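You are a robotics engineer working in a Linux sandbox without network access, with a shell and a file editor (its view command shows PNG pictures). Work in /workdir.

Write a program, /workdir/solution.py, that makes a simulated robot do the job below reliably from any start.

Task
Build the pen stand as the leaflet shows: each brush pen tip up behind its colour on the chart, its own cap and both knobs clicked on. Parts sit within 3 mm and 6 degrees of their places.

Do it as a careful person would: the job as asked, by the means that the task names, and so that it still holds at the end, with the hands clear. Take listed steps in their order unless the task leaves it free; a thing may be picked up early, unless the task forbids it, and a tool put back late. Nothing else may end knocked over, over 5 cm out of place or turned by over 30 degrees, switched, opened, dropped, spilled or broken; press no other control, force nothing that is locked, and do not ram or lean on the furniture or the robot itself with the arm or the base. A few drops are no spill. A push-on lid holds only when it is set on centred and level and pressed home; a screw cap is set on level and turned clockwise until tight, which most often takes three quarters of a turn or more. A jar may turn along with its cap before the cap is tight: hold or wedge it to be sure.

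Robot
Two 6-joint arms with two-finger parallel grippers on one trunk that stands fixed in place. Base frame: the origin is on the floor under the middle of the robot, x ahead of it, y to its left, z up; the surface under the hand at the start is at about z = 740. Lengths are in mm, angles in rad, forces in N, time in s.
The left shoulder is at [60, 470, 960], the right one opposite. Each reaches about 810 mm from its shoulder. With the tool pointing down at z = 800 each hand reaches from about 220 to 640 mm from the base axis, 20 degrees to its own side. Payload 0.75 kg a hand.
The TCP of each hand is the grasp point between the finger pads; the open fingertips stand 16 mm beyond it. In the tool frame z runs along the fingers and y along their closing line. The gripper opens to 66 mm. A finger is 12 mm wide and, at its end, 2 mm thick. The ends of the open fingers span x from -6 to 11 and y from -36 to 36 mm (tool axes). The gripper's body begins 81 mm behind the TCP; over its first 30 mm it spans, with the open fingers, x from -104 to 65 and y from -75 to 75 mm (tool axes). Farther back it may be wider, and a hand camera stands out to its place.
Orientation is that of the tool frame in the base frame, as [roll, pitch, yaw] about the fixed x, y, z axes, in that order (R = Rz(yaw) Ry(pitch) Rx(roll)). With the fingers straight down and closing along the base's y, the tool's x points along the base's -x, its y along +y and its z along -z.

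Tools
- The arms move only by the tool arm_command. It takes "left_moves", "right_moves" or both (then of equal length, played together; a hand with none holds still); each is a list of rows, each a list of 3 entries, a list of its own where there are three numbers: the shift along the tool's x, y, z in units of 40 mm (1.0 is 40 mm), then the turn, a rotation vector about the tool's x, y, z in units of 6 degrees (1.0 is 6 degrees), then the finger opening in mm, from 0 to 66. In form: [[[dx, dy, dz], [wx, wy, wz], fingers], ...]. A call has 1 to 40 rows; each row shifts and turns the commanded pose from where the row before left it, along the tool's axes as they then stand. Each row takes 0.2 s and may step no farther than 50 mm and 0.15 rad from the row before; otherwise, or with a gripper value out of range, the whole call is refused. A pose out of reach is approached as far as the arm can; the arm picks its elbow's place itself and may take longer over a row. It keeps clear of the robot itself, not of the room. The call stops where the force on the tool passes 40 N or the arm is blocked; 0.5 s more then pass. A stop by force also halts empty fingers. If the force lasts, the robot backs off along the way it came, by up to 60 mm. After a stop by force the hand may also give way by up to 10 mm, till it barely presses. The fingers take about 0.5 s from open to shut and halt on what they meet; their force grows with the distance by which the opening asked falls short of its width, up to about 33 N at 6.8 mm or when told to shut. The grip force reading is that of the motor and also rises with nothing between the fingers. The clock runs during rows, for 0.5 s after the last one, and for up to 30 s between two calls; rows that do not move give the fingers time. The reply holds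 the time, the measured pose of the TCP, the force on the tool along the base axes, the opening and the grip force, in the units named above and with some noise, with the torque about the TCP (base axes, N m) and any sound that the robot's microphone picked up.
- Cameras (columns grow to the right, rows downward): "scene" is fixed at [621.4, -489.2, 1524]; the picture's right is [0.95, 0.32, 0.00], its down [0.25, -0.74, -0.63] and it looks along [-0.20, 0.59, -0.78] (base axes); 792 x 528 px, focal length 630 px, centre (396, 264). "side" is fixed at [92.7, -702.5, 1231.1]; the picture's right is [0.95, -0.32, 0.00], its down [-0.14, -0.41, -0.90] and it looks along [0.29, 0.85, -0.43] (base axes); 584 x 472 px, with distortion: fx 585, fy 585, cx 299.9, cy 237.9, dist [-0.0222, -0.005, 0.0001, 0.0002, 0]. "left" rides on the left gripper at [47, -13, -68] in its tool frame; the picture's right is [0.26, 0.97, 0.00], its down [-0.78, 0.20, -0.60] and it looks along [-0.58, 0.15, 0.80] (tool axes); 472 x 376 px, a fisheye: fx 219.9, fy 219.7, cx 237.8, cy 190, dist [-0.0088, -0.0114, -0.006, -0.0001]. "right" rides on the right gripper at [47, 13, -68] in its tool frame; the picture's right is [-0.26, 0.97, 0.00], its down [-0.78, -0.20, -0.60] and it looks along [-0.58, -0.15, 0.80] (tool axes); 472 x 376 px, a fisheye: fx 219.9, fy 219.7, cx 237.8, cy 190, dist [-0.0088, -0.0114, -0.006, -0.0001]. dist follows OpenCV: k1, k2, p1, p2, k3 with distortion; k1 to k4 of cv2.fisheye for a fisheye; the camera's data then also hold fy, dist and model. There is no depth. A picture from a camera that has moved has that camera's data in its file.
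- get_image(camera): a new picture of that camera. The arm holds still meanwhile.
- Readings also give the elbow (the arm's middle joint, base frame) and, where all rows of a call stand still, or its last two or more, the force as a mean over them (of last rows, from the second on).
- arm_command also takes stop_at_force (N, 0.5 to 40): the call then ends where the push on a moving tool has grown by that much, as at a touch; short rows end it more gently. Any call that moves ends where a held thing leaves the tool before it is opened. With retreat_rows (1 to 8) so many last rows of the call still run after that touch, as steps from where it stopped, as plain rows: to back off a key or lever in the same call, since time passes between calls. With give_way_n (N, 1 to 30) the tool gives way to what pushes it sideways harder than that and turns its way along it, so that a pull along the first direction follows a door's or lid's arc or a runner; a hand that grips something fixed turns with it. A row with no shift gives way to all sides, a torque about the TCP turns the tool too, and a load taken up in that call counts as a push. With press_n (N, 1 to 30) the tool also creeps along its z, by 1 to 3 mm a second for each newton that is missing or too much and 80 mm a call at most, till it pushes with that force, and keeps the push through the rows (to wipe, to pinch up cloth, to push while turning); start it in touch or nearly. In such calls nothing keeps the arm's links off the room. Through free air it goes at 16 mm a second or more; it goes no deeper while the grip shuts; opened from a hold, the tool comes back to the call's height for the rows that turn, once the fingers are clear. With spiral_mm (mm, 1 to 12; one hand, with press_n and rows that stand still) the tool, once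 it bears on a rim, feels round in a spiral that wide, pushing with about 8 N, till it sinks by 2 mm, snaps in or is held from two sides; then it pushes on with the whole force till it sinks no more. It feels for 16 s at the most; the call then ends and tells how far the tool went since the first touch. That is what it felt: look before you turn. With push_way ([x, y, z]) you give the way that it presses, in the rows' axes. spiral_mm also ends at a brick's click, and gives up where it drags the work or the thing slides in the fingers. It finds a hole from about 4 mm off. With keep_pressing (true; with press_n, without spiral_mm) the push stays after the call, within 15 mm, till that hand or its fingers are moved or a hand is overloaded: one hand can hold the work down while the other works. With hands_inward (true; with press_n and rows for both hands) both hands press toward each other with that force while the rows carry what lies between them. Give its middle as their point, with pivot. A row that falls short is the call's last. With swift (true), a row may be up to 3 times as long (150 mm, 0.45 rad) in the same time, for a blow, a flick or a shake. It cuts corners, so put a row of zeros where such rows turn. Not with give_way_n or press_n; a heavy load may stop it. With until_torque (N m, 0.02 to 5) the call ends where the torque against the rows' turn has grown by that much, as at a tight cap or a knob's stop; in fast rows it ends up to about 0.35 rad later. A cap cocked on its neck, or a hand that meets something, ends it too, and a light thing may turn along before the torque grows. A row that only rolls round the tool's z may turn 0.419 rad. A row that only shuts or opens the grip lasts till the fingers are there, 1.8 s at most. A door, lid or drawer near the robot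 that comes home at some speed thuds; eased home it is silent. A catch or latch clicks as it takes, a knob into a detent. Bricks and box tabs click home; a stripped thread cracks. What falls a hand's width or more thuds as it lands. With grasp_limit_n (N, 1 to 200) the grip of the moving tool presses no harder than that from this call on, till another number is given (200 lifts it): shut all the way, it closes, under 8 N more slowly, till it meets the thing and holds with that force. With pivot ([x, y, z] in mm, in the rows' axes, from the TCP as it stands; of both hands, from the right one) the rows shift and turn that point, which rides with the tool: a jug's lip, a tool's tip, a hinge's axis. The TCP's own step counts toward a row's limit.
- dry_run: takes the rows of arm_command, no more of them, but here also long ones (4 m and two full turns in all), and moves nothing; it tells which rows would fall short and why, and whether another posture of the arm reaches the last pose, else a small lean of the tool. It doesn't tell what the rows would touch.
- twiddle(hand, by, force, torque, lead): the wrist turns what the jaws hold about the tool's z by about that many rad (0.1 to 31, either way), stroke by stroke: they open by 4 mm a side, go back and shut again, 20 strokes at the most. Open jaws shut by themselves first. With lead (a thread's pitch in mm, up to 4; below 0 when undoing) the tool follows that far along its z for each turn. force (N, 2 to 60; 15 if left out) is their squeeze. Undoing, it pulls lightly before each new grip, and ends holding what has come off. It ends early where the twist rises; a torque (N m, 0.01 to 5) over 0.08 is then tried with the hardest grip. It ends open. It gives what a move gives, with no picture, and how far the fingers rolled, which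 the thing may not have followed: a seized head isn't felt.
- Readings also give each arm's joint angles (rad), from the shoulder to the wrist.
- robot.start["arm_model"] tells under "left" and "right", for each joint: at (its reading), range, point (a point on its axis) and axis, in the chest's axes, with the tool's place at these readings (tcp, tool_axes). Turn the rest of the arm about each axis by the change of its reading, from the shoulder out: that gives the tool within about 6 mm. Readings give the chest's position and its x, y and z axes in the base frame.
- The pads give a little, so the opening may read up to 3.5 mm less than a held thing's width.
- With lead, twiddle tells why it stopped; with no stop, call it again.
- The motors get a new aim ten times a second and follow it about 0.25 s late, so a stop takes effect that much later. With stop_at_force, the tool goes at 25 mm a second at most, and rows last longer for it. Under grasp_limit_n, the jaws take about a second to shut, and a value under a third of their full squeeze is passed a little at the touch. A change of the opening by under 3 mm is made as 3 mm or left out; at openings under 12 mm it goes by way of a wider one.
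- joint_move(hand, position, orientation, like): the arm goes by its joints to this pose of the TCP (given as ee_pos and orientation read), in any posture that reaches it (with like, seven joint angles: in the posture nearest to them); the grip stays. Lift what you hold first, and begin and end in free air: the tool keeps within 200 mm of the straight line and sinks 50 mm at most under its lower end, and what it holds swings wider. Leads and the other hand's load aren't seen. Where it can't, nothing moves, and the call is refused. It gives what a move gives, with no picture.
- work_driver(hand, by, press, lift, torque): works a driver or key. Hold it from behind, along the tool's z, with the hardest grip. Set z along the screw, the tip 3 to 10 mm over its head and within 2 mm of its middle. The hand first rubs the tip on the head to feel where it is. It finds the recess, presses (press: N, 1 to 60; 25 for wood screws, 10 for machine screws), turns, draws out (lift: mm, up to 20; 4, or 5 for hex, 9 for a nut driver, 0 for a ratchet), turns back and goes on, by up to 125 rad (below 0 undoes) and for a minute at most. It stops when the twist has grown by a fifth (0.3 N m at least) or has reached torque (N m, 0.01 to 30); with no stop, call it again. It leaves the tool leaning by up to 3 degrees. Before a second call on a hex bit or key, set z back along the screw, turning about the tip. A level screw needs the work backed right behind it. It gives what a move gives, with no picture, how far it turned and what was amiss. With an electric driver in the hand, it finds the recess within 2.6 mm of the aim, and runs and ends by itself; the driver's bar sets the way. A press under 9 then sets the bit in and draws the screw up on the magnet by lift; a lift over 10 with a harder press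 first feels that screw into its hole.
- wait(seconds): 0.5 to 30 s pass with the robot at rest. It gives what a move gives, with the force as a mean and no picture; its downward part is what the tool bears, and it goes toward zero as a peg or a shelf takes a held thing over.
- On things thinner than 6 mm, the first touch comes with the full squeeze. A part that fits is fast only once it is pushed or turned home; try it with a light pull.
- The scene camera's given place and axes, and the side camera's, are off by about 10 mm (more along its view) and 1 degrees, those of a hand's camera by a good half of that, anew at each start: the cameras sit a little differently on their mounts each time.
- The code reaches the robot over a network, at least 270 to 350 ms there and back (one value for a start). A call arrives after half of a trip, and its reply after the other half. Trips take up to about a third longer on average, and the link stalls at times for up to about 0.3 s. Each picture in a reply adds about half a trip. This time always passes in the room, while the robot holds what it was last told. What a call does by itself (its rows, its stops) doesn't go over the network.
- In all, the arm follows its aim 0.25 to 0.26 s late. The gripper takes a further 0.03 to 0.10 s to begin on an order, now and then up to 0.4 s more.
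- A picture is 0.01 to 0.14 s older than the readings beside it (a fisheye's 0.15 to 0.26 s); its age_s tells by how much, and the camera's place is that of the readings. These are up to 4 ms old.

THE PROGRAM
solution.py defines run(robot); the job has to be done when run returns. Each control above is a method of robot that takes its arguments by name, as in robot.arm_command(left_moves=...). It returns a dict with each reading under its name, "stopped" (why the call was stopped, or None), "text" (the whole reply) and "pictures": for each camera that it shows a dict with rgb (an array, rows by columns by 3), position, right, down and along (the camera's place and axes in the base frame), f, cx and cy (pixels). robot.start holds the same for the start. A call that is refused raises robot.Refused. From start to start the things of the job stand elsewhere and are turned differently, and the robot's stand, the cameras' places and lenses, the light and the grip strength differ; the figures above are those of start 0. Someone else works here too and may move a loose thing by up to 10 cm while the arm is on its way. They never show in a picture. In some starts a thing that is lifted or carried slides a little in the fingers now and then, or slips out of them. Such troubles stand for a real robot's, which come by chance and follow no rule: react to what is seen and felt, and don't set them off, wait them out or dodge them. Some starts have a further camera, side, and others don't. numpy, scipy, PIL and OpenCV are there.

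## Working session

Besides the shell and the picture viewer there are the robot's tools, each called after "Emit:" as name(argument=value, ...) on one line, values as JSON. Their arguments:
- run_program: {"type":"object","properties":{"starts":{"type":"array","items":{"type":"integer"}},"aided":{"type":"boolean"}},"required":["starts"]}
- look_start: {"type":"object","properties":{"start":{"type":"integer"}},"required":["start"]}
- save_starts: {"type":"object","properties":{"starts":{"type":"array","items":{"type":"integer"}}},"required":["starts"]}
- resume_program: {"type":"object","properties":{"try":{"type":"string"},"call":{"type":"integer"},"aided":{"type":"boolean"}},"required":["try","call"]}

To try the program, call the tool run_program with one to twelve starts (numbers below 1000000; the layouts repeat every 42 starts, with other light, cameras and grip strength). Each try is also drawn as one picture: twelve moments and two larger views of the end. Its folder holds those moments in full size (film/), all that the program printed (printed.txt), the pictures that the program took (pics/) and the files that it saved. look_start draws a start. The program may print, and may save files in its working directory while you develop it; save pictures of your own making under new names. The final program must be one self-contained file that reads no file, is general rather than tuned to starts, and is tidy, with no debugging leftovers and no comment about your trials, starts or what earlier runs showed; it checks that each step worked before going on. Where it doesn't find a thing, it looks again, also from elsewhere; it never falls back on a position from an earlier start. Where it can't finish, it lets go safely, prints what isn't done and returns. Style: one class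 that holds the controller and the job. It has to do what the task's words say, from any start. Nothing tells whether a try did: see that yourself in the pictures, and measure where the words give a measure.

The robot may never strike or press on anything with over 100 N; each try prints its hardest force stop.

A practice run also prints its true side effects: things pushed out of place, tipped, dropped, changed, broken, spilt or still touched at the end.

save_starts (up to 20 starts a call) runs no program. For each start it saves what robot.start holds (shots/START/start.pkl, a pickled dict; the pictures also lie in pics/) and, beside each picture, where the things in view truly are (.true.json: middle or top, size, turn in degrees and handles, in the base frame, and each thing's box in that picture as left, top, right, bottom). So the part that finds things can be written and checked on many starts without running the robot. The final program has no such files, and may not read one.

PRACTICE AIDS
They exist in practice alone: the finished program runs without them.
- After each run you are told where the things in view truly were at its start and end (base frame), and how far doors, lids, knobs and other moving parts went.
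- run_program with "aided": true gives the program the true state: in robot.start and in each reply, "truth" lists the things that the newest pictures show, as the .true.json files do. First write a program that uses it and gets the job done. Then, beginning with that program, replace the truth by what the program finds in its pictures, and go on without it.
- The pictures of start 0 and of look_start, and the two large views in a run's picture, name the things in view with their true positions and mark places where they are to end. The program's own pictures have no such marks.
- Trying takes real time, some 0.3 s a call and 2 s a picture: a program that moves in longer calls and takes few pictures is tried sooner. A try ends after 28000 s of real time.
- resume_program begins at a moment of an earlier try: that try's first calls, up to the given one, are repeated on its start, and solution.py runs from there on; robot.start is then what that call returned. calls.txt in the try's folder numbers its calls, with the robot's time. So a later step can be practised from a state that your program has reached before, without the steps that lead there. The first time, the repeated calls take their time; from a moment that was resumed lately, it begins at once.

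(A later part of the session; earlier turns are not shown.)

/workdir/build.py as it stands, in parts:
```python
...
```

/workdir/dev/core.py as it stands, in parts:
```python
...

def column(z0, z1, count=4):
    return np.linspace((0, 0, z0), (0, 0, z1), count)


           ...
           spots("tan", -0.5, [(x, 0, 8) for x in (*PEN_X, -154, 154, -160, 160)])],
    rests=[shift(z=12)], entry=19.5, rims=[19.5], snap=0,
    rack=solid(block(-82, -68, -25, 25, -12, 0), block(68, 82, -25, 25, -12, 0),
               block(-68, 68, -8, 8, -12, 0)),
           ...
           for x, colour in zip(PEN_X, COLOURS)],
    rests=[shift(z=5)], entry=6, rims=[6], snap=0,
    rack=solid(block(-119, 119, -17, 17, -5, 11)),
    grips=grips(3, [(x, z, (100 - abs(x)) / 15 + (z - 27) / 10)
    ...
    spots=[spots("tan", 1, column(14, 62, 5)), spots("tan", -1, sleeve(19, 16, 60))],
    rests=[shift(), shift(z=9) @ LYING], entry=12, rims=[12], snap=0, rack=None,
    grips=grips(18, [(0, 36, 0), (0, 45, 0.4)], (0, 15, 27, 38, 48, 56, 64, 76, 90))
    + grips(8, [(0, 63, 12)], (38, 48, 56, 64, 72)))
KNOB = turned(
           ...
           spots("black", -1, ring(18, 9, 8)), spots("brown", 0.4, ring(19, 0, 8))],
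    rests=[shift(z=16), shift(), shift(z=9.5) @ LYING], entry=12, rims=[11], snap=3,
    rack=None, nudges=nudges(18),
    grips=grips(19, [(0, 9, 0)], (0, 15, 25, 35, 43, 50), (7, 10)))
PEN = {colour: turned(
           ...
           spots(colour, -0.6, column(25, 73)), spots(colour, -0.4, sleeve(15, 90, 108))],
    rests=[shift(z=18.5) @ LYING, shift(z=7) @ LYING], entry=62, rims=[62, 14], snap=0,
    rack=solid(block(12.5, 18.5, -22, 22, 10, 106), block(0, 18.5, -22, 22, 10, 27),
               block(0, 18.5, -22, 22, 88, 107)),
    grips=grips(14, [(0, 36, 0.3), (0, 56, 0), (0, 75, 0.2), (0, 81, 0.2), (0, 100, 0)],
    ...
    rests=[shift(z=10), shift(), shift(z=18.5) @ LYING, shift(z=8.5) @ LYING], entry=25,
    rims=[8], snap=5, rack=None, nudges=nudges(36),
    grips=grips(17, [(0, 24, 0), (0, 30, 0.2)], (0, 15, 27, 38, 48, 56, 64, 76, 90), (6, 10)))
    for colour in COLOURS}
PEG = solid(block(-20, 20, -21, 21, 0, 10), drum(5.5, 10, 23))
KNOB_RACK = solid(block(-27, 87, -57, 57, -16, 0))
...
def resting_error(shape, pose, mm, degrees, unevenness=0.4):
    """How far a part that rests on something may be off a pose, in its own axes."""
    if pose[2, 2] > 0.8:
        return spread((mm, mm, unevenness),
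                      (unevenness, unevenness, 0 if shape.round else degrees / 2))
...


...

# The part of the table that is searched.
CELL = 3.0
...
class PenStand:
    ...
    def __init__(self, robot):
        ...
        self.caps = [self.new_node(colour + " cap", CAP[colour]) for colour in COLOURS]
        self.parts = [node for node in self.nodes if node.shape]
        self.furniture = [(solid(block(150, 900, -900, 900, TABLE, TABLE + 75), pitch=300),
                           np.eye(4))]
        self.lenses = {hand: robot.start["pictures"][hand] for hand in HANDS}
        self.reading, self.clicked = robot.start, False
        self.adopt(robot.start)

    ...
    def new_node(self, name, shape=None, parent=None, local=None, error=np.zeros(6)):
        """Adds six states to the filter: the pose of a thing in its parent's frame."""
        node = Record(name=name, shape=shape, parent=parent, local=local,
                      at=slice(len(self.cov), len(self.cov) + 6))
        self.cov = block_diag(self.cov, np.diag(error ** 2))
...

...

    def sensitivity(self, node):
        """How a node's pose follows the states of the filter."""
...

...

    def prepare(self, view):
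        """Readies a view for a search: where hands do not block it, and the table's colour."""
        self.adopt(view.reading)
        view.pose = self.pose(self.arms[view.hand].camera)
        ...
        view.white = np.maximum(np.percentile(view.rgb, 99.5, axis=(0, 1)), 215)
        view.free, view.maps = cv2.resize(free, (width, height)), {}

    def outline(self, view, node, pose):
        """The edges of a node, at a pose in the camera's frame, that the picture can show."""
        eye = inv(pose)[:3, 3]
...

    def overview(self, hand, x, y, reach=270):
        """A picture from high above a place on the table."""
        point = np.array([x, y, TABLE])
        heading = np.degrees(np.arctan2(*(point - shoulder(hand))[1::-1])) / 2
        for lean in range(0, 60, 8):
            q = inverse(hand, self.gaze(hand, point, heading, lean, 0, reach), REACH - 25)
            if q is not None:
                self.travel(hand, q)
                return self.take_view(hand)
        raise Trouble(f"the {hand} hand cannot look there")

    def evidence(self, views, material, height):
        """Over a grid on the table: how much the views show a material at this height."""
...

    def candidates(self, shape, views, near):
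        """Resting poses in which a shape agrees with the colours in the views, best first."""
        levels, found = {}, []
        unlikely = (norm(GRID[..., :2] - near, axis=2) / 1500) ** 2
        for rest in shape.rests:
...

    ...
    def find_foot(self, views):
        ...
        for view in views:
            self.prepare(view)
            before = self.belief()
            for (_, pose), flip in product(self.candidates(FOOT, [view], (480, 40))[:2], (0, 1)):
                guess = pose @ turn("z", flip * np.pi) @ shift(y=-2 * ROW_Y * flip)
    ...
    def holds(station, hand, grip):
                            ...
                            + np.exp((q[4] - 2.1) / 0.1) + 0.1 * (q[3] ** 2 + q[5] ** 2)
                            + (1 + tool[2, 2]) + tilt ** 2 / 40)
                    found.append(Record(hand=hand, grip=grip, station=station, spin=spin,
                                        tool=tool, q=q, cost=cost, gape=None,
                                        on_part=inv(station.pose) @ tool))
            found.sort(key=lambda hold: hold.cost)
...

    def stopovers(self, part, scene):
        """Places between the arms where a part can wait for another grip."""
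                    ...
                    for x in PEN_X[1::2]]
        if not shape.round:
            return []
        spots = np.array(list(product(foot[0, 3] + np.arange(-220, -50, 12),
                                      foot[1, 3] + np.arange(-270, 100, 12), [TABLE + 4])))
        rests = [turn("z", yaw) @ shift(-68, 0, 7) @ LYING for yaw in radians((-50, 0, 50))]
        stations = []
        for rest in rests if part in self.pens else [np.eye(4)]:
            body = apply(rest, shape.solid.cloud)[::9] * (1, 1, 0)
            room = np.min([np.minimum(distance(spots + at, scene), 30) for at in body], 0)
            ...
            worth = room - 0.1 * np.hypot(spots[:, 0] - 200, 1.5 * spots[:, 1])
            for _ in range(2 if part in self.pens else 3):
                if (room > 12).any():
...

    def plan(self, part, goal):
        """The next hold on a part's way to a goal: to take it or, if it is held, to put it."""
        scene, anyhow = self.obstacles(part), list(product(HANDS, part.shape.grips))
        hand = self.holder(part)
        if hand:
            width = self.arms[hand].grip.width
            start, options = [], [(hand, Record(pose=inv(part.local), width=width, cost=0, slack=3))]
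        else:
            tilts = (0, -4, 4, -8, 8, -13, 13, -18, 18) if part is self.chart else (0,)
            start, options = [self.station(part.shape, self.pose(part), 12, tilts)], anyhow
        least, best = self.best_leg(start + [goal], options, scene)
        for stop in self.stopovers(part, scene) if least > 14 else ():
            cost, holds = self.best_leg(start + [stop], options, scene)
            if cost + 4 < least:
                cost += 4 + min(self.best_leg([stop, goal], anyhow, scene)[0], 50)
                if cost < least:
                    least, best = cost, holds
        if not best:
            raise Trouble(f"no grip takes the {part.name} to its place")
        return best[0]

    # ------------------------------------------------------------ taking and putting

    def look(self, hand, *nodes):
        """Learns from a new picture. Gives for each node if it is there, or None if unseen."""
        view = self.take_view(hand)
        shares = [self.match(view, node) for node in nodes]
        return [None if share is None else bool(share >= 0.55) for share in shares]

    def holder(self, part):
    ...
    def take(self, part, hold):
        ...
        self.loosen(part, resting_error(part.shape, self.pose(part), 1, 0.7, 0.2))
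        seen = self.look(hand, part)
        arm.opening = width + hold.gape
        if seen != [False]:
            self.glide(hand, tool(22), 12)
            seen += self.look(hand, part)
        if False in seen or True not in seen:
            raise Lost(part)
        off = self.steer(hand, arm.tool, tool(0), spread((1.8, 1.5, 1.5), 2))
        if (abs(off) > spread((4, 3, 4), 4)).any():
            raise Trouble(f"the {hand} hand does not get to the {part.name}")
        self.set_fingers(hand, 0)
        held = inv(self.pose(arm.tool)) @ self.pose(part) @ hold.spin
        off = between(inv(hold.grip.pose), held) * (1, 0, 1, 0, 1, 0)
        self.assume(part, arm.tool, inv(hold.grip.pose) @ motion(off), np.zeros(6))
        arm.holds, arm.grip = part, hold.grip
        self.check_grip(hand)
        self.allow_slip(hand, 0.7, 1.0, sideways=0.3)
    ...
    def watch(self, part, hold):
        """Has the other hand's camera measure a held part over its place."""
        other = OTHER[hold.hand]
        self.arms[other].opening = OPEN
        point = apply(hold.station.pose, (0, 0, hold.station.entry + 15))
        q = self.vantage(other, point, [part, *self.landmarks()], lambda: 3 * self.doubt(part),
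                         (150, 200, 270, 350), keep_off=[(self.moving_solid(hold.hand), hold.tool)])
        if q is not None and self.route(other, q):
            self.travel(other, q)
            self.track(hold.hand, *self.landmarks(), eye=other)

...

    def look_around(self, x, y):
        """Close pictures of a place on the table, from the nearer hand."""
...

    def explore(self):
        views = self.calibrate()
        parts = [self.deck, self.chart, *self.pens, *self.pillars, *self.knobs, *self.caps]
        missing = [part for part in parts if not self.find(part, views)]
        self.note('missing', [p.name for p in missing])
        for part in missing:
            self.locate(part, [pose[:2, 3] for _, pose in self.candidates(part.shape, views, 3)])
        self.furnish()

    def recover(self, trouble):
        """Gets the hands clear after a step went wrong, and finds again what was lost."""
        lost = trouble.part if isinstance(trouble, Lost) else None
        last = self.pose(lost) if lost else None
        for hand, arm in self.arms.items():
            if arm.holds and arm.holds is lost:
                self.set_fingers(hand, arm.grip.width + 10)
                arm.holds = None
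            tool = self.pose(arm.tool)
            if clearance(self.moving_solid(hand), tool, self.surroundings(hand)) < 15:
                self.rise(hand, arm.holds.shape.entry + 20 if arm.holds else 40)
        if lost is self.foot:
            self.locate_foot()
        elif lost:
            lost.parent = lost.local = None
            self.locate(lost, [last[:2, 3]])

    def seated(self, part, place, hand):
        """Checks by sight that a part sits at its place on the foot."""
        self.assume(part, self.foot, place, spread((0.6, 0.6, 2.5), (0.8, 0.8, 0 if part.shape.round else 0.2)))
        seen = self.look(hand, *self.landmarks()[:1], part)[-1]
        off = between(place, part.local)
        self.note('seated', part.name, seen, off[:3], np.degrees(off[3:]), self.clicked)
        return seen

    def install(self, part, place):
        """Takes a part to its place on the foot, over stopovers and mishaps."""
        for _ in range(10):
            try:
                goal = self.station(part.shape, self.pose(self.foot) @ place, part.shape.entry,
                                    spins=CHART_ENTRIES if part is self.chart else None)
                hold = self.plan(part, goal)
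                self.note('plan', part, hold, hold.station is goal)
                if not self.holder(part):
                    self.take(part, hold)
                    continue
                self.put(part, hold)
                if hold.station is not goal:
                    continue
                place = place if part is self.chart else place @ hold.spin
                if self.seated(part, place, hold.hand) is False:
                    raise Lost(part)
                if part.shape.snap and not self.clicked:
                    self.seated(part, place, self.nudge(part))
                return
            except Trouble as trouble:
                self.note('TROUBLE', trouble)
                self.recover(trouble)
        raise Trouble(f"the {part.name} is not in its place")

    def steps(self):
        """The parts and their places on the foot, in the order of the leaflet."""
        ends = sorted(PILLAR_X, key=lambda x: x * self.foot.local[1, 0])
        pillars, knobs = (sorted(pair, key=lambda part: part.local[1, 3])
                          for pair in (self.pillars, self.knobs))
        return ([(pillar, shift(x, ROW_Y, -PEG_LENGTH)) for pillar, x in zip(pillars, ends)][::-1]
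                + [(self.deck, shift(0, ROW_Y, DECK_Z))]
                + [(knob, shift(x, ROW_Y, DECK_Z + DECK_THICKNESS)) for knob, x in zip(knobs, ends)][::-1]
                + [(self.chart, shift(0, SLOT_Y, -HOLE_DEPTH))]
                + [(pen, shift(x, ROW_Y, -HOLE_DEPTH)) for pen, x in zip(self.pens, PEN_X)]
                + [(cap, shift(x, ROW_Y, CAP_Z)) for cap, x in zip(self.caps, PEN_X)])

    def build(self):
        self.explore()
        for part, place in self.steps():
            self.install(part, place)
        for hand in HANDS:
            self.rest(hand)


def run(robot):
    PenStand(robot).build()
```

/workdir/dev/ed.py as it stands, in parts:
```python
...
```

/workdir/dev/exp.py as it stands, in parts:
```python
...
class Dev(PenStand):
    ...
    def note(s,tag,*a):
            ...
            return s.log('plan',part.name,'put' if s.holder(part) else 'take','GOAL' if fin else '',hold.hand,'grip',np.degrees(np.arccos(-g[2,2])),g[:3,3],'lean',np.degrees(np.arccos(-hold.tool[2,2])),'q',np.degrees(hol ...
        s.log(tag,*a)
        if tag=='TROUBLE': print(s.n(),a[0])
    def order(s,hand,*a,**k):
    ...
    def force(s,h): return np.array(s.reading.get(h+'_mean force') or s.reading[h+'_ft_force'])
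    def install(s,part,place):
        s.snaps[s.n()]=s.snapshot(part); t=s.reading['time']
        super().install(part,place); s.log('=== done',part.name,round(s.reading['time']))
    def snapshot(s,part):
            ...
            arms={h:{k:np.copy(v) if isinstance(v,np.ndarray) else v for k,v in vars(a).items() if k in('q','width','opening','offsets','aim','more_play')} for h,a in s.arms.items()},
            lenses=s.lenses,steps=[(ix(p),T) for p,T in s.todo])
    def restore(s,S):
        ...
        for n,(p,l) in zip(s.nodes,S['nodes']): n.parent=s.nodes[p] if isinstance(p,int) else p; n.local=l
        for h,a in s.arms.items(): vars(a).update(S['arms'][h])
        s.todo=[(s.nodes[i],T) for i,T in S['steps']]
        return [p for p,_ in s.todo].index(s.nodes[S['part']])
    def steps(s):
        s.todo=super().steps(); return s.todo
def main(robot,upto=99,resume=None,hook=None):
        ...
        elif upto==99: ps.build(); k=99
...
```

```bash
cd /workdir; cp -r src dev/src_023; cat > /tmp/e.py <<'EOF'
import sys; sys.path[:0]=['/workdir/dev']
from ed import *
method('verify','''
    def verify(self, part, pose, views, unevenness):
        """Fits a part that rests near a pose to the nearest pictures. Gives how well they agree."""
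        error = resting_error(part.shape, pose, 3 + unevenness / 2, 4 + unevenness, unevenness)
        self.assume(part, None, pose, error)
        shares = []
        for view in sorted(views, key=lambda view: norm(view.pose[:3, 3] - self.middle(part))):
            share = self.rematch(view, part, 0.6)
            shares += [] if share is None else [share]
            if len(shares) == (4 if max(shares, default=0) > 0.55 else 2):
                break
        return sum(sorted(shares)[-3:]) / (min(len(shares), 3) + 0.2)

    @staticmethod
    def resemblance(part, views):
        """How well the colours in the views agree with a part where it is thought to be."""
        score = 0.0
        for material, weight, points in part.shape.spots:
            total = count = 0.0
            for view in views:
                pixels = project(view, apply(inv(view.pose) @ part.local, points))[None]
                free = sample(view.free, pixels)
                total += sample(likeness(view, material), pixels) * free
                count += free
            score += weight * np.mean(total / (count + 0.3))
        return score
''')
method('find','''
    def find(self, part, views, near, unevenness=0.4):
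        """Searches pictures for a part that lies or stands somewhere, likely near a place.

        Gives how convincing the best find is, or 0 if there is none.
        """
        part.parent = part.local = None
        others, before, results = gather(self.solids()), self.belief(), []
        for score, pose in self.candidates(part.shape, views, near)[:50]:
            if len(results) == 20 or any(0.95 + score / 2 < result[0] for result in results):
                break
            part.local = pose
            if distance([self.middle(part)], others)[0] > 2:
                score -= self.resemblance(part, views)
                agreement = self.verify(part, pose, views, unevenness)
                score += self.resemblance(part, views)
                score -= 0.3 * sum(norm(self.middle(part) - miss) < 15 for miss in part.misses)
                fits = agreement > 0.7 and distance([self.middle(part)], others)[0] > 2
                results.append((fits * (agreement + score / 2), self.belief()))
            self.believe(before)
        quality, belief = max([(0, before)] + results, key=lambda result: result[0])
        self.believe(belief)
        self.adopt(self.reading)
        self.results = results
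        return quality
''')
sub('''        node = Record(name=name, shape=shape, parent=parent, local=local,
''','''        node = Record(name=name, shape=shape, parent=parent, local=local, misses=[],
''')
sub('''    def sensitivity(self, node):''','''    def middle(self, part):
        return apply(self.pose(part), part.shape.solid.cloud.mean(0))

    def sensitivity(self, node):''')
EOF
python3 /tmp/e.py; python3 build.py
cat > dev/findtest.py <<'EOF'
import sys; sys.path[:0]=['/workdir/dev']
from ft import *
from multiprocessing import Pool
def one(run):
    ps,views,tr=setup(run); g=mid(ps.foot,ps.foot.local)-tr[0]['centre']; t=time.time(); out=[]; Q={}; F={}
    for p in [ps.deck,ps.chart,*ps.pens,*ps.pillars,*ps.knobs,*ps.caps]:
        q=ps.find(p,views,ps.foot.local[:2,3]); k=ps.nodes.index(p); R=sorted(ps.results,key=lambda r:-r[0]); T=[np.array(x['centre']) for x in tr if nm(x['name'])==p.name]
        tag=p.name[:3]+p.name[-3:]*(' ' in p.name)
        if not q: out.append(f'{tag} MISSING'); continue
        c=mid(p,p.local); e=min([norm(c-g-x) for x in T],default=0); Q.setdefault(p.name.split()[-1],[]).append(q)
        riv=[r for r in R if norm(mid(p,r[1][1][k][1])-c)>5 and not (len(T)==2 and min(norm(mid(p,r[1][1][k][1])-g-x) for x in T)<5)]
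        m=q-riv[0][0] if riv else 9
        if e>4 or m<.15: out.append(f"{tag} {q:.2f} m{m:.2f}"+(f"@{norm(mid(p,riv[0][1][1][k][1])-c):.0f}" if riv else '')+(f" ERR{e:.0f}" if e>4 else ''))
    caps=sorted([c for c in ps.caps if c.local is not None],key=lambda c:c.local[1,3]); C=np.array([mid(c,c.local) for c in caps])
    row=' '.join(f"{c.name[0]}{'L' if c.local[2,2]<.5 else ''}{'' if abs(x[2]-g[2]-768)<3 else round(x[2]-g[2])}"+f" {norm((x-y)[:2]):.0f}" for c,x,y in zip(caps,C,np.roll(C,-1,0)))
    return f"{run[4:]} {time.time()-t:.0f}s [{row}] "+' '.join(f'{k[:2]}{min(v):.2f}' for k,v in Q.items())+' '+' | '.join(out)
if __name__=='__main__':
    with Pool(2) as P:
        for s in P.imap(one,sys.argv[1:]): print(s,flush=True)
EOF
OMP_NUM_THREADS=1 python3 dev/findtest.py $(cat dev/findruns)
```

```text
1836 lines
start0 12s [g 48 oL759 37 p 40 b 40 r 40 p 51 yL759 250] de1.38 ch1.33 pe1.23 pi1.27 kn1.57 ca1.10 redpen 1.27 m0.14@26 | redcap 1.10 m0.04@9
start11 14s [g 40 o 40 p 40 b 40 r 40 p 40 y 240] de1.23 ch1.43 pe1.08 pi1.28 kn1.38 ca1.10 pincap 1.10 m0.13@209
start3 20s [gL759 53 o 40 p 40 b 40 r 40 p 40 y 253] de1.23 ch1.42 pe0.97 pi1.09 kn1.50 ca0.90 pil 1.09 m1.09@859 ERR5 | oracap 0.90 m0.90@11 ERR4 | grecap 1.16 m0.14@10 | pincap 1.05 m0.11@419
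start30 17s [gL749 94 o 40 p 40 b 40 r 40 p 40 y 294] de1.29 ch1.43 pe0.93 pi1.23 kn1.53 ca1.04 redpen 1.23 m0.14@26 | yelpen 1.12 m0.12@38 | blupen 1.19 m0.12@9 | pinpen 0.94 m0.06@11 | redcap 1.17 m0.12@9 | oracap 1.04 m0.09@11
start5 14s [g 39 o 41 pL759 46 b 40 r 40 p 40 y 240] de1.32 ch1.36 pe1.00 pi1.24 kn1.53 ca0.98 pil 1.24 m9.00 ERR5 | kno 1.53 m9.00 ERR4 | redcap 1.25 m0.07@456 | yelcap 1.21 m0.14@10 | pincap 0.98 m0.02@11
start19 13s [g 40 o 40 p 40 b 43 rL758 45 p 52 yL758 251] de1.22 ch1.39 pe1.11 pi1.19 kn1.30 ca1.07 oracap 1.13 m0.14@10 | pincap 1.07 m0.12@9
start9 11s [g 51 oL758 38 p 40 b 40 r 40 p 39 y 240] de1.33 ch1.39 pe1.14 pi1.27 kn1.55 ca1.20 pil 1.28 m0.05@465 | pil 1.27 m0.05@6
start14 14s [g 47 oL759 40 p 40 b 39 r 41 p 40 y 241] de1.36 ch1.42 pe1.18 pi1.30 kn1.53 ca1.12 oracap 1.12 m0.13@524 | blucap 1.20 m0.01@9
start24 12s [g 40 o 41 p 40 b 39 r 40 p 38 yL758 236] de1.25 ch1.41 pe1.16 pi1.25 kn1.37 ca1.17 pil 1.25 m9.00 ERR4 | oracap 1.17 m0.06@10 | yelcap 1.22 m0.01@9 | pincap 1.18 m0.09@9
start27 14s [g 40 o 40 p 40 b 41 r 40 p 41 y 241] de1.35 ch1.29 pe1.17 pi1.29 kn1.56 ca1.02 
start6 15s [g 41 o 40 p 40 b 40 r 40 p 40 y 240] de1.30 ch1.43 pe1.11 pi1.22 kn1.58 ca1.14 redcap 1.26 m0.08@10
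start4 17s [g 49 oL758 36 p 40 b 40 r 40 p 40 y 241] de1.25 ch1.33 pe1.09 pi1.18 kn1.40 ca1.13 pinpen 1.09 m0.14@26 | redcap 1.23 m0.04@9
start15 18s [g 40 o 46 pL759 40 b 44 rL750 40 p 40 y 241] de1.17 ch1.41 pe0.98 pi1.27 kn1.39 ca1.06 redcap 1.07 m0.03@10 ERR8 | yelcap 1.20 m0.11@8 | purcap 1.24 m0.10@9
start17 17s [gL759 291 o 40 p 40 b 33 rL759 49 p 40 y 471] de1.13 ch1.41 pe1.12 pi1.28 kn1.46 ca0.93 redcap 1.08 m0.12@340 | oracap 0.95 m0.07@274 | yelcap 1.10 m0.05@9 | pincap 1.17 m0.11@9
start28 15s [g 55 oL758 28 p 40 b 40 r 40 p 40 y 239] de1.33 ch1.39 pe1.17 pi1.27 kn1.55 ca1.09 redcap 1.13 m0.12@330 | blucap 1.21 m0.13@10
start35 15s [g 80 p 44 bL758 40 r 40 p 53 yL748 576 o 824] de1.15 ch1.40 pe1.11 pi1.26 kn1.33 ca0.88 redcap 1.24 m0.13@10 | oracap 0.88 m0.01@796 ERR796 | yelcap 0.99 m0.03@10 | pincap 1.11 m0.15@10
start39 15s [g 36 o759 44 p 39 b 53 rL759 36 p 35 yL750 233] de1.19 ch1.36 pe1.06 pi1.30 kn1.41 ca1.12 oracap 1.16 m0.04@10 ERR9 | yelcap 1.12 m0.07@9 | pincap 1.22 m0.08@10
```

```bash
cd /workdir; cat > /tmp/e.py <<'EOF'
import sys; sys.path[:0]=['/workdir/dev']
from ed import *
# ---- finding
method('overview','''
    def overview(self, hand, x, y, reach=270):
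        """A picture from high above a place on the table, or as near to that as the arm gets."""
        for point in np.linspace((x, y, TABLE), (420, -250 * SIDE[hand], TABLE), 12):
            heading = np.degrees(np.arctan2(*(point - shoulder(hand))[1::-1])) / 2
            for lean in range(0, 60, 8):
                q = inverse(hand, self.gaze(hand, point, heading, lean, 0, reach), REACH - 25)
                if q is not None and self.route(hand, q) is not None:
                    self.travel(hand, q)
                    return self.take_view(hand)
        raise Trouble(f"the {hand} hand cannot look there")
''')
sub('def candidates(self, shape, views, near):','def candidates(self, shape, views, near, roam=1500):')
sub('axis=2) / 1500) ** 2','axis=2) / roam) ** 2')
sub('''    def find(self, part, views, near, unevenness=0.4):''','''    def find(self, part, views, near, roam=1500, unevenness=0.4):''')
sub('self.candidates(part.shape, views, near)[:50]','self.candidates(part.shape, views, near, roam)[:50]')
sub('''        return quality

''','''        return quality

''')
sub('''    def prepare(self, view):
        """Readies a view for a search: where hands do not block it, and the table's colour."""
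''','''    def prepare(self, view):
        """Readies a view for a search: where hands do not block it, and the table's colour."""
''')
sub('''        view.free, view.maps = cv2.resize(free, (width, height)), {}
''','''        view.free, view.maps = cv2.resize(free, (width, height)), {}
        self.adopt(self.reading)
        return view
''')
sub('''        for view in views:
            self.prepare(view)
        self.adopt(self.reading)
        return views

    def verify''','''        return [self.prepare(view) for view in views]

    def verify''')
sub('''            self.prepare(view)
            before = self.belief()
''','''            self.adopt(self.prepare(view).reading)
            before = self.belief()
''')
sub('''    if pose[2, 2] > 0.8:
        return spread((mm''','''    if abs(pose[2, 2]) > 0.8:
        return spread((mm''')
method('look_around','''
    def look_around(self, x, y, span=45):
        """Close pictures of a place on the table, from the nearer free hand."""
        hand = min(HANDS, key=lambda hand: (bool(self.arms[hand].holds), y * SIDE[hand]))
        self.arms[hand].opening = OPEN
        self.rest(OTHER[hand])
        return [self.prepare(self.overview(hand, x + dx, y + dy, 215))
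                for dx, dy in ((-30, -span), (40, 0), (-30, span))]
''')
method('locate','''
    def locate(self, part):
        """Finds a part: where it was last, then all over the table, then lying askew."""
        near, places = part.last, [part.last]
        views = self.look_around(*near)
        if self.find(part, views, near, 700) > SURE:
            return
        views += [self.prepare(view) for view in self.survey()]
        for _, pose in self.candidates(part.shape, views, near, 700)[:8]:
            if len(places) < 3 and min(norm(pose[:2, 3] - places, axis=1)) > 70:
                places.append(pose[:2, 3])
                views += self.look_around(*places[-1])
        quality, belief = self.find(part, views, near, 700), self.belief()
        if quality < SURE and self.find(part, views, near, 700, 7) < quality + 0.08:
            self.believe(belief)
            if not quality:
                raise Trouble(f"the {part.name} is not to be seen")
''')
method('explore','''
    def explore(self):
        """Finds the foot and all the parts of the kit."""
        views, qualities = self.calibrate(), {}
        for group in ([self.deck], [self.chart], self.pens, self.pillars, self.knobs, self.caps):
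            for part in group:
                part.last = self.foot.local[:2, 3]
                qualities[part] = self.find(part, views, part.last)
            places = [self.middle(part)[:2] for part in group if qualities[part]]
            if len(places) > 2:
                near = np.median(places, 0)
                views = views + self.look_around(*near, 100)
                for part in group:
                    part.last, qualities[part] = near, self.find(part, views, near, 700)
        self.note('found', *[f'{p.name} {q:.2f}' for p, q in qualities.items() if q < 1.1])
        self.furnish()
        for part, quality in qualities.items():
            if quality < SURE:
                self.locate(part)
                self.furnish()
''')
sub('''# The part of the table that is searched.''','''SURE = 0.95  # the quality of a find that needs no further search

# The part of the table that is searched.''')
sub('''        self.reading, self.clicked = robot.start, False
''','''        self.reading, self.clicked, self.shunned = robot.start, False, []
''')
# ---- planning
sub('''    @staticmethod
    def holds(station, hand, grip):''','''    def holds(self, station, hand, grip):''')
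sub('''                            + (1 + tool[2, 2]) + tilt ** 2 / 40)
''','''                            + (1 + tool[2, 2]) + tilt ** 2 / 40)
                    cost += sum(5 * np.exp(-norm(between(failed.tool, tool) / spread(40, 25)) ** 2)
                                for failed in self.shunned if failed.hand == hand)
''')
sub('''        rests = [turn("z", yaw) @ shift(-68, 0, 7) @ LYING for yaw in radians((-50, 0, 50))]
        stations = []
        for rest in rests if part in self.pens else [np.eye(4)]:
''','''        stations = []
        for rest in shape.stopovers:
''')
sub('for _ in range(2 if part in self.pens else 3):','for _ in range(2 if len(shape.stopovers) > 1 else 3):')
sub('''        if not shape.round:
            return []
        spots =''','''        spots =''')
sub('''def column(z0, z1, count=4):''','''def laid_down(middle, radius, yaws):
    return [turn("z", radians(yaw)) @ shift(-middle, 0, radius) @ LYING for yaw in yaws]


def column(z0, z1, count=4):''')
sub('''    rests=[shift(z=12)], entry=19.5, rims=[19.5], snap=0,
''','''    rests=[shift(z=12), shift()], stopovers=[], entry=19.5, rims=[19.5], snap=0,
    hangs=[shift(z=19.5)] + [shift(z=10) @ turn("y", tilt) for tilt in (-0.075, 0.075)],
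''')
sub('''    rests=[shift(z=5)], entry=6, rims=[6], snap=0,
''','''    rests=[shift(z=5)], stopovers=[], entry=6, rims=[6], snap=0,
    hangs=[shift(z=7) @ turn("y", tilt) for tilt in (-0.063, 0.063)],
''')
sub('''entry=12, rims=[12], snap=0, rack=None,
''','''entry=12, rims=[12], snap=0, rack=None,
    hangs=[shift(z=12)],
''')
sub('''entry=12, rims=[11], snap=3,
    rack=None, nudges=nudges(18),
''','''entry=12, rims=[11], snap=3,
    stopovers=[shift()], hangs=[shift(z=11)], rack=None, nudges=nudges(18),
''')
sub('''entry=62, rims=[62, 14], snap=0,
''','''entry=62, rims=[62, 14], snap=0,
    stopovers=laid_down(68, 7, (-50, 0, 50)), hangs=[shift(z=14)],
''')
sub('''    rims=[8], snap=5, rack=None, nudges=nudges(36),
    grips=grips(17, [(0, 24, 0), (0, 30, 0.2)], (0, 15, 27, 38, 48, 56, 64, 76, 90), (6, 10)))
''','''    rims=[8], snap=5, rack=None, nudges=nudges(36), hangs=[shift(z=8)],
    stopovers=[shift()] + laid_down(18, 8.3, (0, 180)),
    grips=grips(17, [(0, 24, 0), (0, 30, 0.2)], (0, 15, 27, 38, 48, 56, 64, 76, 90), (6, 10))
    + grips(17, [(0, 12, 0)], (130, 155), (6,)))
''')
sub('''PEG = solid(''','''CAP_REVERSED = shift(z=36) @ turn("x", np.pi)
PEG = solid(''')
sub('''    def stopovers(self, part, scene):''','''    def as_held(self, hand):
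        arm = self.arms[hand]
        return [(hand, Record(pose=inv(arm.holds.local), width=arm.grip.width, cost=0, slack=3))]

    def stopovers(self, part, scene):''')
method('plan','''
    def plan(self, part, goal):
        """The next hold on a part's way to a goal: to take it or, if it is held, to put it."""
        scene, anyhow = self.obstacles(part), list(product(HANDS, part.shape.grips))
        start, choices = [], [anyhow]
        if self.holder(part):
            choices = [self.as_held(self.holder(part))]
        else:
            tilts = (0, -4, 4, -8, 8, -13, 13, -18, 18) if part is self.chart else (0,)
            lift = max(12, part.shape.entry * (part.parent is self.foot))
            start = [self.station(part.shape, self.pose(part), lift, tilts)]
            choices.append([(hand, Record(**{**vars(grip), "slack": 2})) for hand, grip in anyhow])
        for options in choices:
            least, best = self.best_leg(start + [goal], options, scene)
            for stop in self.stopovers(part, scene) if least > 14 else ():
                cost, holds = self.best_leg(start + [stop], options, scene)
                if cost + 4 < least:
                    cost += 4 + min(self.best_leg([stop, goal], anyhow, scene)[0], 50)
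                    if cost < least:
                        least, best = cost, holds
            if best:
                return best[0]
        raise Trouble(f"no grip takes the {part.name} to its place")
''')
# ---- working
method('look','''
    def look(self, hand, *nodes):
        """Learns from a new picture. Gives how well the last node fits, or None if unseen."""
        view = self.take_view(hand)
        return [self.match(view, node) for node in nodes][-1]
''')
sub('''        seen = self.look(hand, part)
        arm.opening = width + hold.gape
        if seen != [False]:
            self.glide(hand, tool(22), 12)
            seen += self.look(hand, part)
        if False in seen or True not in seen:
            raise Lost(part)
''','''        shares = [self.look(hand, part)]
        arm.opening = width + hold.gape
        if shares[0] is None or shares[0] >= 0.55:
            self.glide(hand, tool(22), 12)
            shares.append(self.look(hand, part))
        shares = [share for share in shares if share is not None]
        if max(shares, default=0) < 0.7 or min(shares) < 0.55:
            part.misses.append(self.middle(part))
            raise Lost(part)
''')
sub('''        self.set_fingers(hand, 0)
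        held =''','''        self.set_fingers(hand, 0)
        part.source = self.pose(part)
        held =''')
method('check_grip','''
    def gripping(self, hand):
        arm = self.arms[hand]
        return max(arm.grip.width - 4.5, 1.5) < arm.width < arm.grip.width + 3

    def check_grip(self, hand):
        if not self.gripping(hand):
            raise Lost(self.arms[hand].holds)
''')
method('insert','''
    def displace(self, part, way):
        """Takes a held part to be farther this way, in the base frame, than the pictures say."""
        part.local = inv(self.pose(part.parent)) @ shift(*way) @ self.pose(part)

    def insert(self, part, hold):
        """Leads a held part into or onto its seat, feeling round each rim that it meets.

        Where that fails, it tries beside the seat, first the way that the cameras see worst.
        """
        hand, shape, height = hold.hand, part.shape, hold.station.entry
        floor, home = 0 if part is self.chart else -6, shape.snap + 3
        tolerance = spread((0.8, 0.8, 2), (0.9, 0.9, 3 if shape.round else 0.35))
        self.clicked = False
        for attempt, aside in enumerate([(0, 0), (0, 0), (0, 1), (0, -1), (1, 0), (-1, 0)]):
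            if attempt:
                self.allow_slip(hand, 0.7, 2)
                self.glide(hand, shift(z=7) @ self.pose(self.arms[hand].tool), learn=False)
                self.track(hand, *self.landmarks())
                height = min(rim for rim in (*shape.rims, hold.station.entry)
                             if rim > min(height - 5, hold.station.entry - 1))
            if self.doubt(part) > (0.7 if attempt else 1.3):
                self.watch(part, hold)
            rows = self.relation(self.foot, part)[1][:2]
            ways = self.pose(part)[:3, :2] @ np.linalg.eigh(rows @ self.cov @ rows.T)[1]
            self.displace(part, ways @ aside * (2.5 if shape.round else 1.5))
            self.steer(hand, part, self.seat_of(hold, height + 4), tolerance)
            self.note('above', part, self.seat_of(hold, height + 4))
            height = self.sink(part, hold, shape.rims, floor)
            if height > home:
                self.feel_in(hand)
                self.note('felt', part, self.seat_of(hold))
                sank, height = height - self.height(part, hold), self.height(part, hold)
                if sank > 2:
                    off = (self.seat_of(hold) - self.pose(part))[:3, 3] * (1, 1, 0)
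                    self.displace(part, off * shape.round * (norm(off) < 4))
                    height = self.sink(part, hold, shape.rims, floor)
            if height < home:
                break
        else:
            raise Trouble(f"the {part.name} does not go in")
        if part is self.chart:
            to_the_end = shift(-np.sign(hold.spin[2, 0]) * 6.5)
            self.glide(hand, self.seat_of(hold) @ to_the_end @ inv(part.local), 3, learn=False)
            self.note('down', part, self.seat_of(hold))
        for force in (12, 20, 28) if shape.snap else ():
            if not self.clicked:
                self.push(hand, force)
                self.note('down', part, self.seat_of(hold))
        self.relax(hand)
''')
# ---- job
method('recover','''
    def recover(self, trouble):
        """Gets the hands clear after a step went wrong, and forgets where lost things were."""
        lost = [trouble.part] if isinstance(trouble, Lost) else []
        for hand, arm in self.arms.items():
            if arm.holds and not self.gripping(hand):
                lost.append(arm.holds)
                self.set_fingers(hand, min(max(arm.width, arm.grip.width) + 10, OPEN))
                self.assume(arm.holds, None, self.pose(arm.holds), np.zeros(6))
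                arm.holds = None
        for part in set(lost) - {self.foot}:
            part.last = self.middle(part)[:2]
            part.parent = part.local = None
        for hand, arm in self.arms.items():
            tool = self.pose(arm.tool)
            if clearance(self.moving_solid(hand), tool, self.surroundings(hand)) < 15:
                self.rise(hand, arm.holds.shape.entry + 20 if arm.holds else 40)
        if self.foot in lost:
            self.locate_foot()

    def go_to_see(self, hand, point, nodes, doubt, reaches, **options):
        """Takes a free hand to where a picture leaves the least doubt. Gives if there is a way."""
        self.arms[hand].opening = OPEN
        q = self.vantage(hand, point, nodes, doubt, reaches, **options)
        if q is None or self.route(hand, q) is None:
            return False
        self.travel(hand, q)
        return True

    def sight(self, hand, cap, face):
        """How large the face at an end of a cap shows to a camera."""
        eye = self.pose(self.arms[hand].camera)[:3, 3]
        free = ~hidden(eye, apply(face, ring(6, 0)), gather(self.solids([cap], hand)))
        eye = apply(inv(face), eye)
        return free.mean() ** 3 * max(-unit(eye)[2], 0) ** 2 * 150 / norm(eye)

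    def orient(self, cap):
        """Finds out which end of a cap is the open one, by the shade in its hollow."""
        for end in (np.eye(4), CAP_REVERSED):
            face = self.pose(cap) @ end
            for hand in sorted(HANDS, key=lambda hand: face[:3, 2] @ unit(shoulder(hand) - face[:3, 3])):
                self.rest(OTHER[hand])
                if self.go_to_see(hand, face[:3, 3], [], lambda: -8 * self.sight(hand, cap, face),
                                  (115, 140, 170, 210), rolls=(-60, 0, 60)):
                    view = self.take_view(hand)
                    self.loosen(cap, resting_error(cap.shape, self.pose(cap), 1, 1, 0.3))
                    self.match(view, cap)
                    self.note('end', view, cap, end, self.sight(hand, cap, face))
                    if self.sight(hand, cap, face) > 0.3:
                        break
''')
sub('''        other = OTHER[hold.hand]
        self.arms[other].opening = OPEN
        point = apply(hold.station.pose, (0, 0, hold.station.entry + 15))
        q = self.vantage(other, point, [part, *self.landmarks()], lambda: 3 * self.doubt(part),
                         (150, 200, 270, 350), keep_off=[(self.moving_solid(hold.hand), hold.tool)])
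        if q is not None and self.route(other, q):
            self.travel(other, q)
''','''        other = OTHER[hold.hand]
        point = apply(hold.station.pose, (0, 0, hold.station.entry + 15))
        if self.go_to_see(other, point, [part, *self.landmarks()], lambda: 3 * self.doubt(part),
                          (150, 200, 270, 350),
                          keep_off=[(self.moving_solid(hold.hand), hold.tool)]):
''')
method('seated','''
    def seated(self, part, place, hand):
        """Checks by sight whether a part sits at its place or hangs above it."""
        error = spread((0.8, 0.8, 1), (1.2, 1.2, 0 if part.shape.round else 0.2))
        views, fits = [], []
        for eye in (hand, hand, OTHER[hand]):
            self.assume(part, self.foot, place, error)
            if views:
                self.rest(OTHER[eye])
                if not self.go_to_see(eye, self.middle(part), [self.foot, part],
                                      lambda: 3 * self.doubt(part), (150, 200, 270)):
                    continue
            views.append(self.take_view(eye))
            for landmark in set(self.landmarks()) - {part}:
                self.match(views[-1], landmark, 0.65)
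            before, fits = self.belief(), []
            for hang in (np.eye(4), *part.shape.hangs):
                self.assume(part, self.foot, place @ hang, error)
                shares = [self.rematch(view, part) for view in views]
                shares = [share for share in shares if share is not None]
                fits.append((np.mean(sorted(shares)[-2:] or [0]), self.belief()))
                self.believe(before)
            self.note('seated', views[-1], part, fits)
            if fits[0][0] > max(0.75, *(share + 0.08 for share, _ in fits[1:])):
                break
        share, belief = max([(fits[0][0] + 0.03, fits[0][1])] + fits[1:], key=lambda fit: fit[0])
        self.believe(belief)
        if share < 0.58:
            raise Lost(part)
        return belief is fits[0][1]
''')
method('install','''
    def install(self, part, place):
        """Takes a part to its place on the foot, over stopovers and mishaps."""
        self.shunned = []
        for _ in range(12):
            if part.local is None:
                self.locate(part)
            goal = self.station(part.shape, self.pose(self.foot) @ place, part.shape.entry,
                                spins=CHART_ENTRIES if part is self.chart else None)
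            hold = self.plan(part, goal)
            self.note('plan', part, hold, hold.station is goal)
            try:
                if not self.holder(part):
                    self.take(part, hold)
                    continue
                self.put(part, hold)
                if hold.station is not goal:
                    continue
                seat = place if part is self.chart else place @ hold.spin
                done = self.seated(part, seat, hold.hand)
                if part.shape.snap and not self.clicked:
                    done = self.seated(part, seat, self.nudge(part))
                if done:
                    return
            except (Trouble, self.robot.Refused) as trouble:
                self.note('TROUBLE', trouble)
                self.recover(trouble)
            self.shunned.append(hold)
        raise Trouble(f"the {part.name} does not get to its place")

    def put_aside(self, part):
        """Frees the hand that holds a part: puts that on the table, or where it came from."""
        scene = self.obstacles(part)
        for station in self.stopovers(part, scene) + [self.station(part.shape, part.source)]:
            if self.holder(part):
                _, holds = self.best_leg([station], self.as_held(self.holder(part)), scene)
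                try:
                    if holds:
                        self.put(part, holds[0])
                except (Trouble, self.robot.Refused) as trouble:
                    self.recover(trouble)
''')
method('steps','''
    def steps(self):
        """The steps of the leaflet, each a list of parts with their places on the foot."""
        ends = sorted(PILLAR_X, key=lambda x: -x * self.foot.local[1, 0])
        pillars, knobs = (sorted(pair, key=lambda part: -part.local[1, 3])
                          for pair in (self.pillars, self.knobs))
        return [[(pillar, shift(x, ROW_Y, -PEG_LENGTH)) for pillar, x in zip(pillars, ends)],
                [(self.deck, shift(0, ROW_Y, DECK_Z))],
                [(knob, shift(x, ROW_Y, DECK_Z + DECK_THICKNESS)) for knob, x in zip(knobs, ends)],
                [(self.chart, shift(0, SLOT_Y, -HOLE_DEPTH))],
                [(pen, shift(x, ROW_Y, -HOLE_DEPTH)) for pen, x in zip(self.pens, PEN_X)],
                [(cap, shift(x, ROW_Y, CAP_Z)) for cap, x in zip(self.caps, PEN_X)]]

    def carry_out(self, step):
        """Installs the parts of a step. One that gives trouble is tried again after the others."""
        for part, place in 2 * step:
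            try:
                if part not in self.done:
                    self.install(part, place)
                    self.done.append(part)
            except (Trouble, self.robot.Refused) as trouble:
                print(f"Trouble: {trouble}.")
                if self.holder(part):
                    self.put_aside(part)
        return all(part in self.done for part, _ in step)
''')
method('build','''
    def build(self):
        try:
            self.explore()
            for step in self.steps():
                if not self.carry_out(step):
                    break
        except (Trouble, self.robot.Refused) as trouble:
            print(f"Trouble: {trouble}.")
        for hand in HANDS:
            try:
                self.rest(hand)
            except (Trouble, self.robot.Refused) as trouble:
                print(f"The {hand} hand stays where it is: {trouble}.")
        missing = [part.name for part in self.parts if part not in self.done]
        print("Not in place: " + ", ".join(missing) if missing else "The pen stand is built.")
''')
sub('''        self.parts = [node for node in self.nodes if node.shape]
''','''        self.parts, self.done = [node for node in self.nodes if node.shape], [self.foot]
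''')
EOF
python3 /tmp/e.py; python3 build.py; cat dev/dbg.py; cat dev/looks.py
```

```text
1974 lines
import sys; sys.path[:0]=['/workdir','/workdir/dev']
import util, pickle, time
from core import *
import core
np.set_printoptions(precision=2,suppress=True,linewidth=170)
def draw(ps,view,nodes,k=2,im=None):
    if im is None: im=cv2.resize(np.ascontiguousarray(view.lens['rgb']),None,fx=k,fy=k,interpolation=cv2.INTER_CUBIC)
    for n in nodes:
        if n.local is None: continue
        pose,_=ps.relation(ps.arms[view.hand].camera,n); e=ps.outline(view,n,pose)
        if e is None: continue
        px,nr,_=imaged(view,e,pose); o,st=edge_offsets(view,px,nr,e.materials,2)
        for p,a,b in zip(px,o,st):
            cv2.circle(im,tuple(np.int32(np.round(((p+.5)*k-.5)*4))),4,(0,255,0) if b>4 and abs(a)<1 else (255,0,255),-1,cv2.LINE_AA,2)
    return im
def cal(ps):
    for h,a in ps.arms.items():
        sd=np.sqrt(np.diag(ps.cov))
        print(h,'off',np.degrees(a.offsets),'sd',np.degrees(sd[a.joints.at]),'cam',a.camera.local[:3,3],sd[a.camera.at][:3])
def yaw(T): return np.degrees(np.arctan2(T[1,0],T[0,0]))
import sys,glob,cv2; sys.path.insert(0,'/workdir'); import util
run=sys.argv[1]; fs=sorted(glob.glob(f'/workdir/runs/{run}/look_*.jpg'))
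if len(sys.argv)>2:
    want=[int(a) for a in sys.argv[2].split(',')]; fs=[min(fs,key=lambda f:abs(int(f[-8:-4])-w)) for w in want]
n=int(sys.argv[3]) if len(sys.argv)>3 else 3
ims=[cv2.imread(f)[...,::-1] for f in fs]; k=min(1,1700/(n*ims[0].shape[1]))
util.grid('a',[cv2.resize(i,None,fx=k,fy=k,interpolation=cv2.INTER_AREA) for i in ims],n)
```

```bash
cd /workdir; cat > /tmp/e.py <<'EOF'
s=open('/workdir/dev/exp.py').read()
s=s.replace("""        s.log(tag,*a)
""","""        if tag=='seated':
            view,part,fits=a; b=s.belief(); s.believe(fits[0][1]); s.picture(view,[s.foot,part]); t=s.truth(part); s.believe(b)
            return s.log(' seated',view.hand[0],part.name,*[float(x[0]) for x in fits],s.clicked,t)
        if tag=='end':
            view,cap,end,sight=a; s.ends.append((s.n(),cap.name,view.lens,s.relation(s.arms[view.hand].camera,cap)[0],end,sight,s.shown[-1][1],s.pose(cap),s.robot.log[-1][2].get('truth')))
            return s.log(' end',view.hand[0],cap.name,sight,s.shown[-1][1])
        s.log(tag,*a)
""")
s=s.replace("s.todo=super().steps(); return s.todo","S=super().steps(); s.todo=sum(S,[]); return S")
s=s.replace("s.snaps[s.n()]=s.snapshot(part); t=s.reading['time']\n","""
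        if not s.holder(part): s.snaps[s.n()]=s.snapshot(part)
""")
s=s.replace("    def install(s,part,place):\n        \n","    def install(s,part,place):\n")
s=s.replace("lenses=s.lenses,steps=","lenses=s.lenses,more=[{k:v for k,v in vars(n).items() if k in('last','misses','source','odds')} for n in s.nodes],steps=")
s=s.replace("        for h,a in s.arms.items(): vars(a).update","        for n,m in zip(s.nodes,S.get('more',())): vars(n).update(m)\n        for h,a in s.arms.items(): vars(a).update")
s=s.replace("    def steps(s):","""    def carry_out(s,step): super().carry_out(step); return all(p in s.done for p,_ in step if p in(s.deck,*s.pillars))
    def find(s,part,views,*a):
        q=super().find(part,views,*a)
        if s.todo: s.log(' find',part.name,len(views),float(q),*([s.truth(part),'up',part.local[2,2]] if q else []))
        return q
    def steps(s):""")
s=s.replace("    base=0\n","    base=0; todo=[]; ends=[]\n")
a=s.index("        elif upto==0:"); b=s.index("        else: ps.explore()")
s=s[:a]+s[b:]
s=s.replace("for p,T in ps.todo[k:upto]: ps.install(p,T)","for st in ps.todo[k:upto]: ps.carry_out([st])")
s=s.replace("belief=ps.flat())","belief=ps.flat(),ends=ps.ends)")
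s=s.replace("        if tag=='TROUBLE': print(s.n(),a[0])","        if tag=='TROUBLE': print(s.n(),str(a[0])[:70])")
open('/workdir/dev/exp.py','w').write(s)
EOF
python3 /tmp/e.py; sed -n '/def install/,/def snapshot/p' dev/exp.py
cat > solution.py <<'EOF'
import sys; sys.path[:0]=['/workdir/dev']
from exp import *
def hook(ps):
    for c in ps.caps:
        if c.local[2,2]<.5:
            ps.orient(c)
    for c in ps.caps:
        if c.local[2,2]<.5:
            try:
                sc=ps.obstacles(c); st=ps.station(c.shape,ps.pose(c),12)
                cost,holds=min([ps.best_leg([st,s],list(product(HANDS,c.shape.grips)),sc) for s in ps.stopovers(c,sc) if s.pose[2,2]>.5],key=lambda x:x[0])
                ps.note('plan',c,holds[0],False); ps.take(c,holds[0]); ps.put_aside(c); ps.orient(c)
            except Trouble as t: ps.note('TROUBLE',t); ps.recover(t); break
def run(robot): main(robot,upto=0,hook=hook)
EOF
python3 -c "import solution"
```

```text
    def install(s,part,place):
        if not s.holder(part): s.snaps[s.n()]=s.snapshot(part)
        super().install(part,place); s.log('=== done',part.name,round(s.reading['time']))
    def snapshot(s,part):
```

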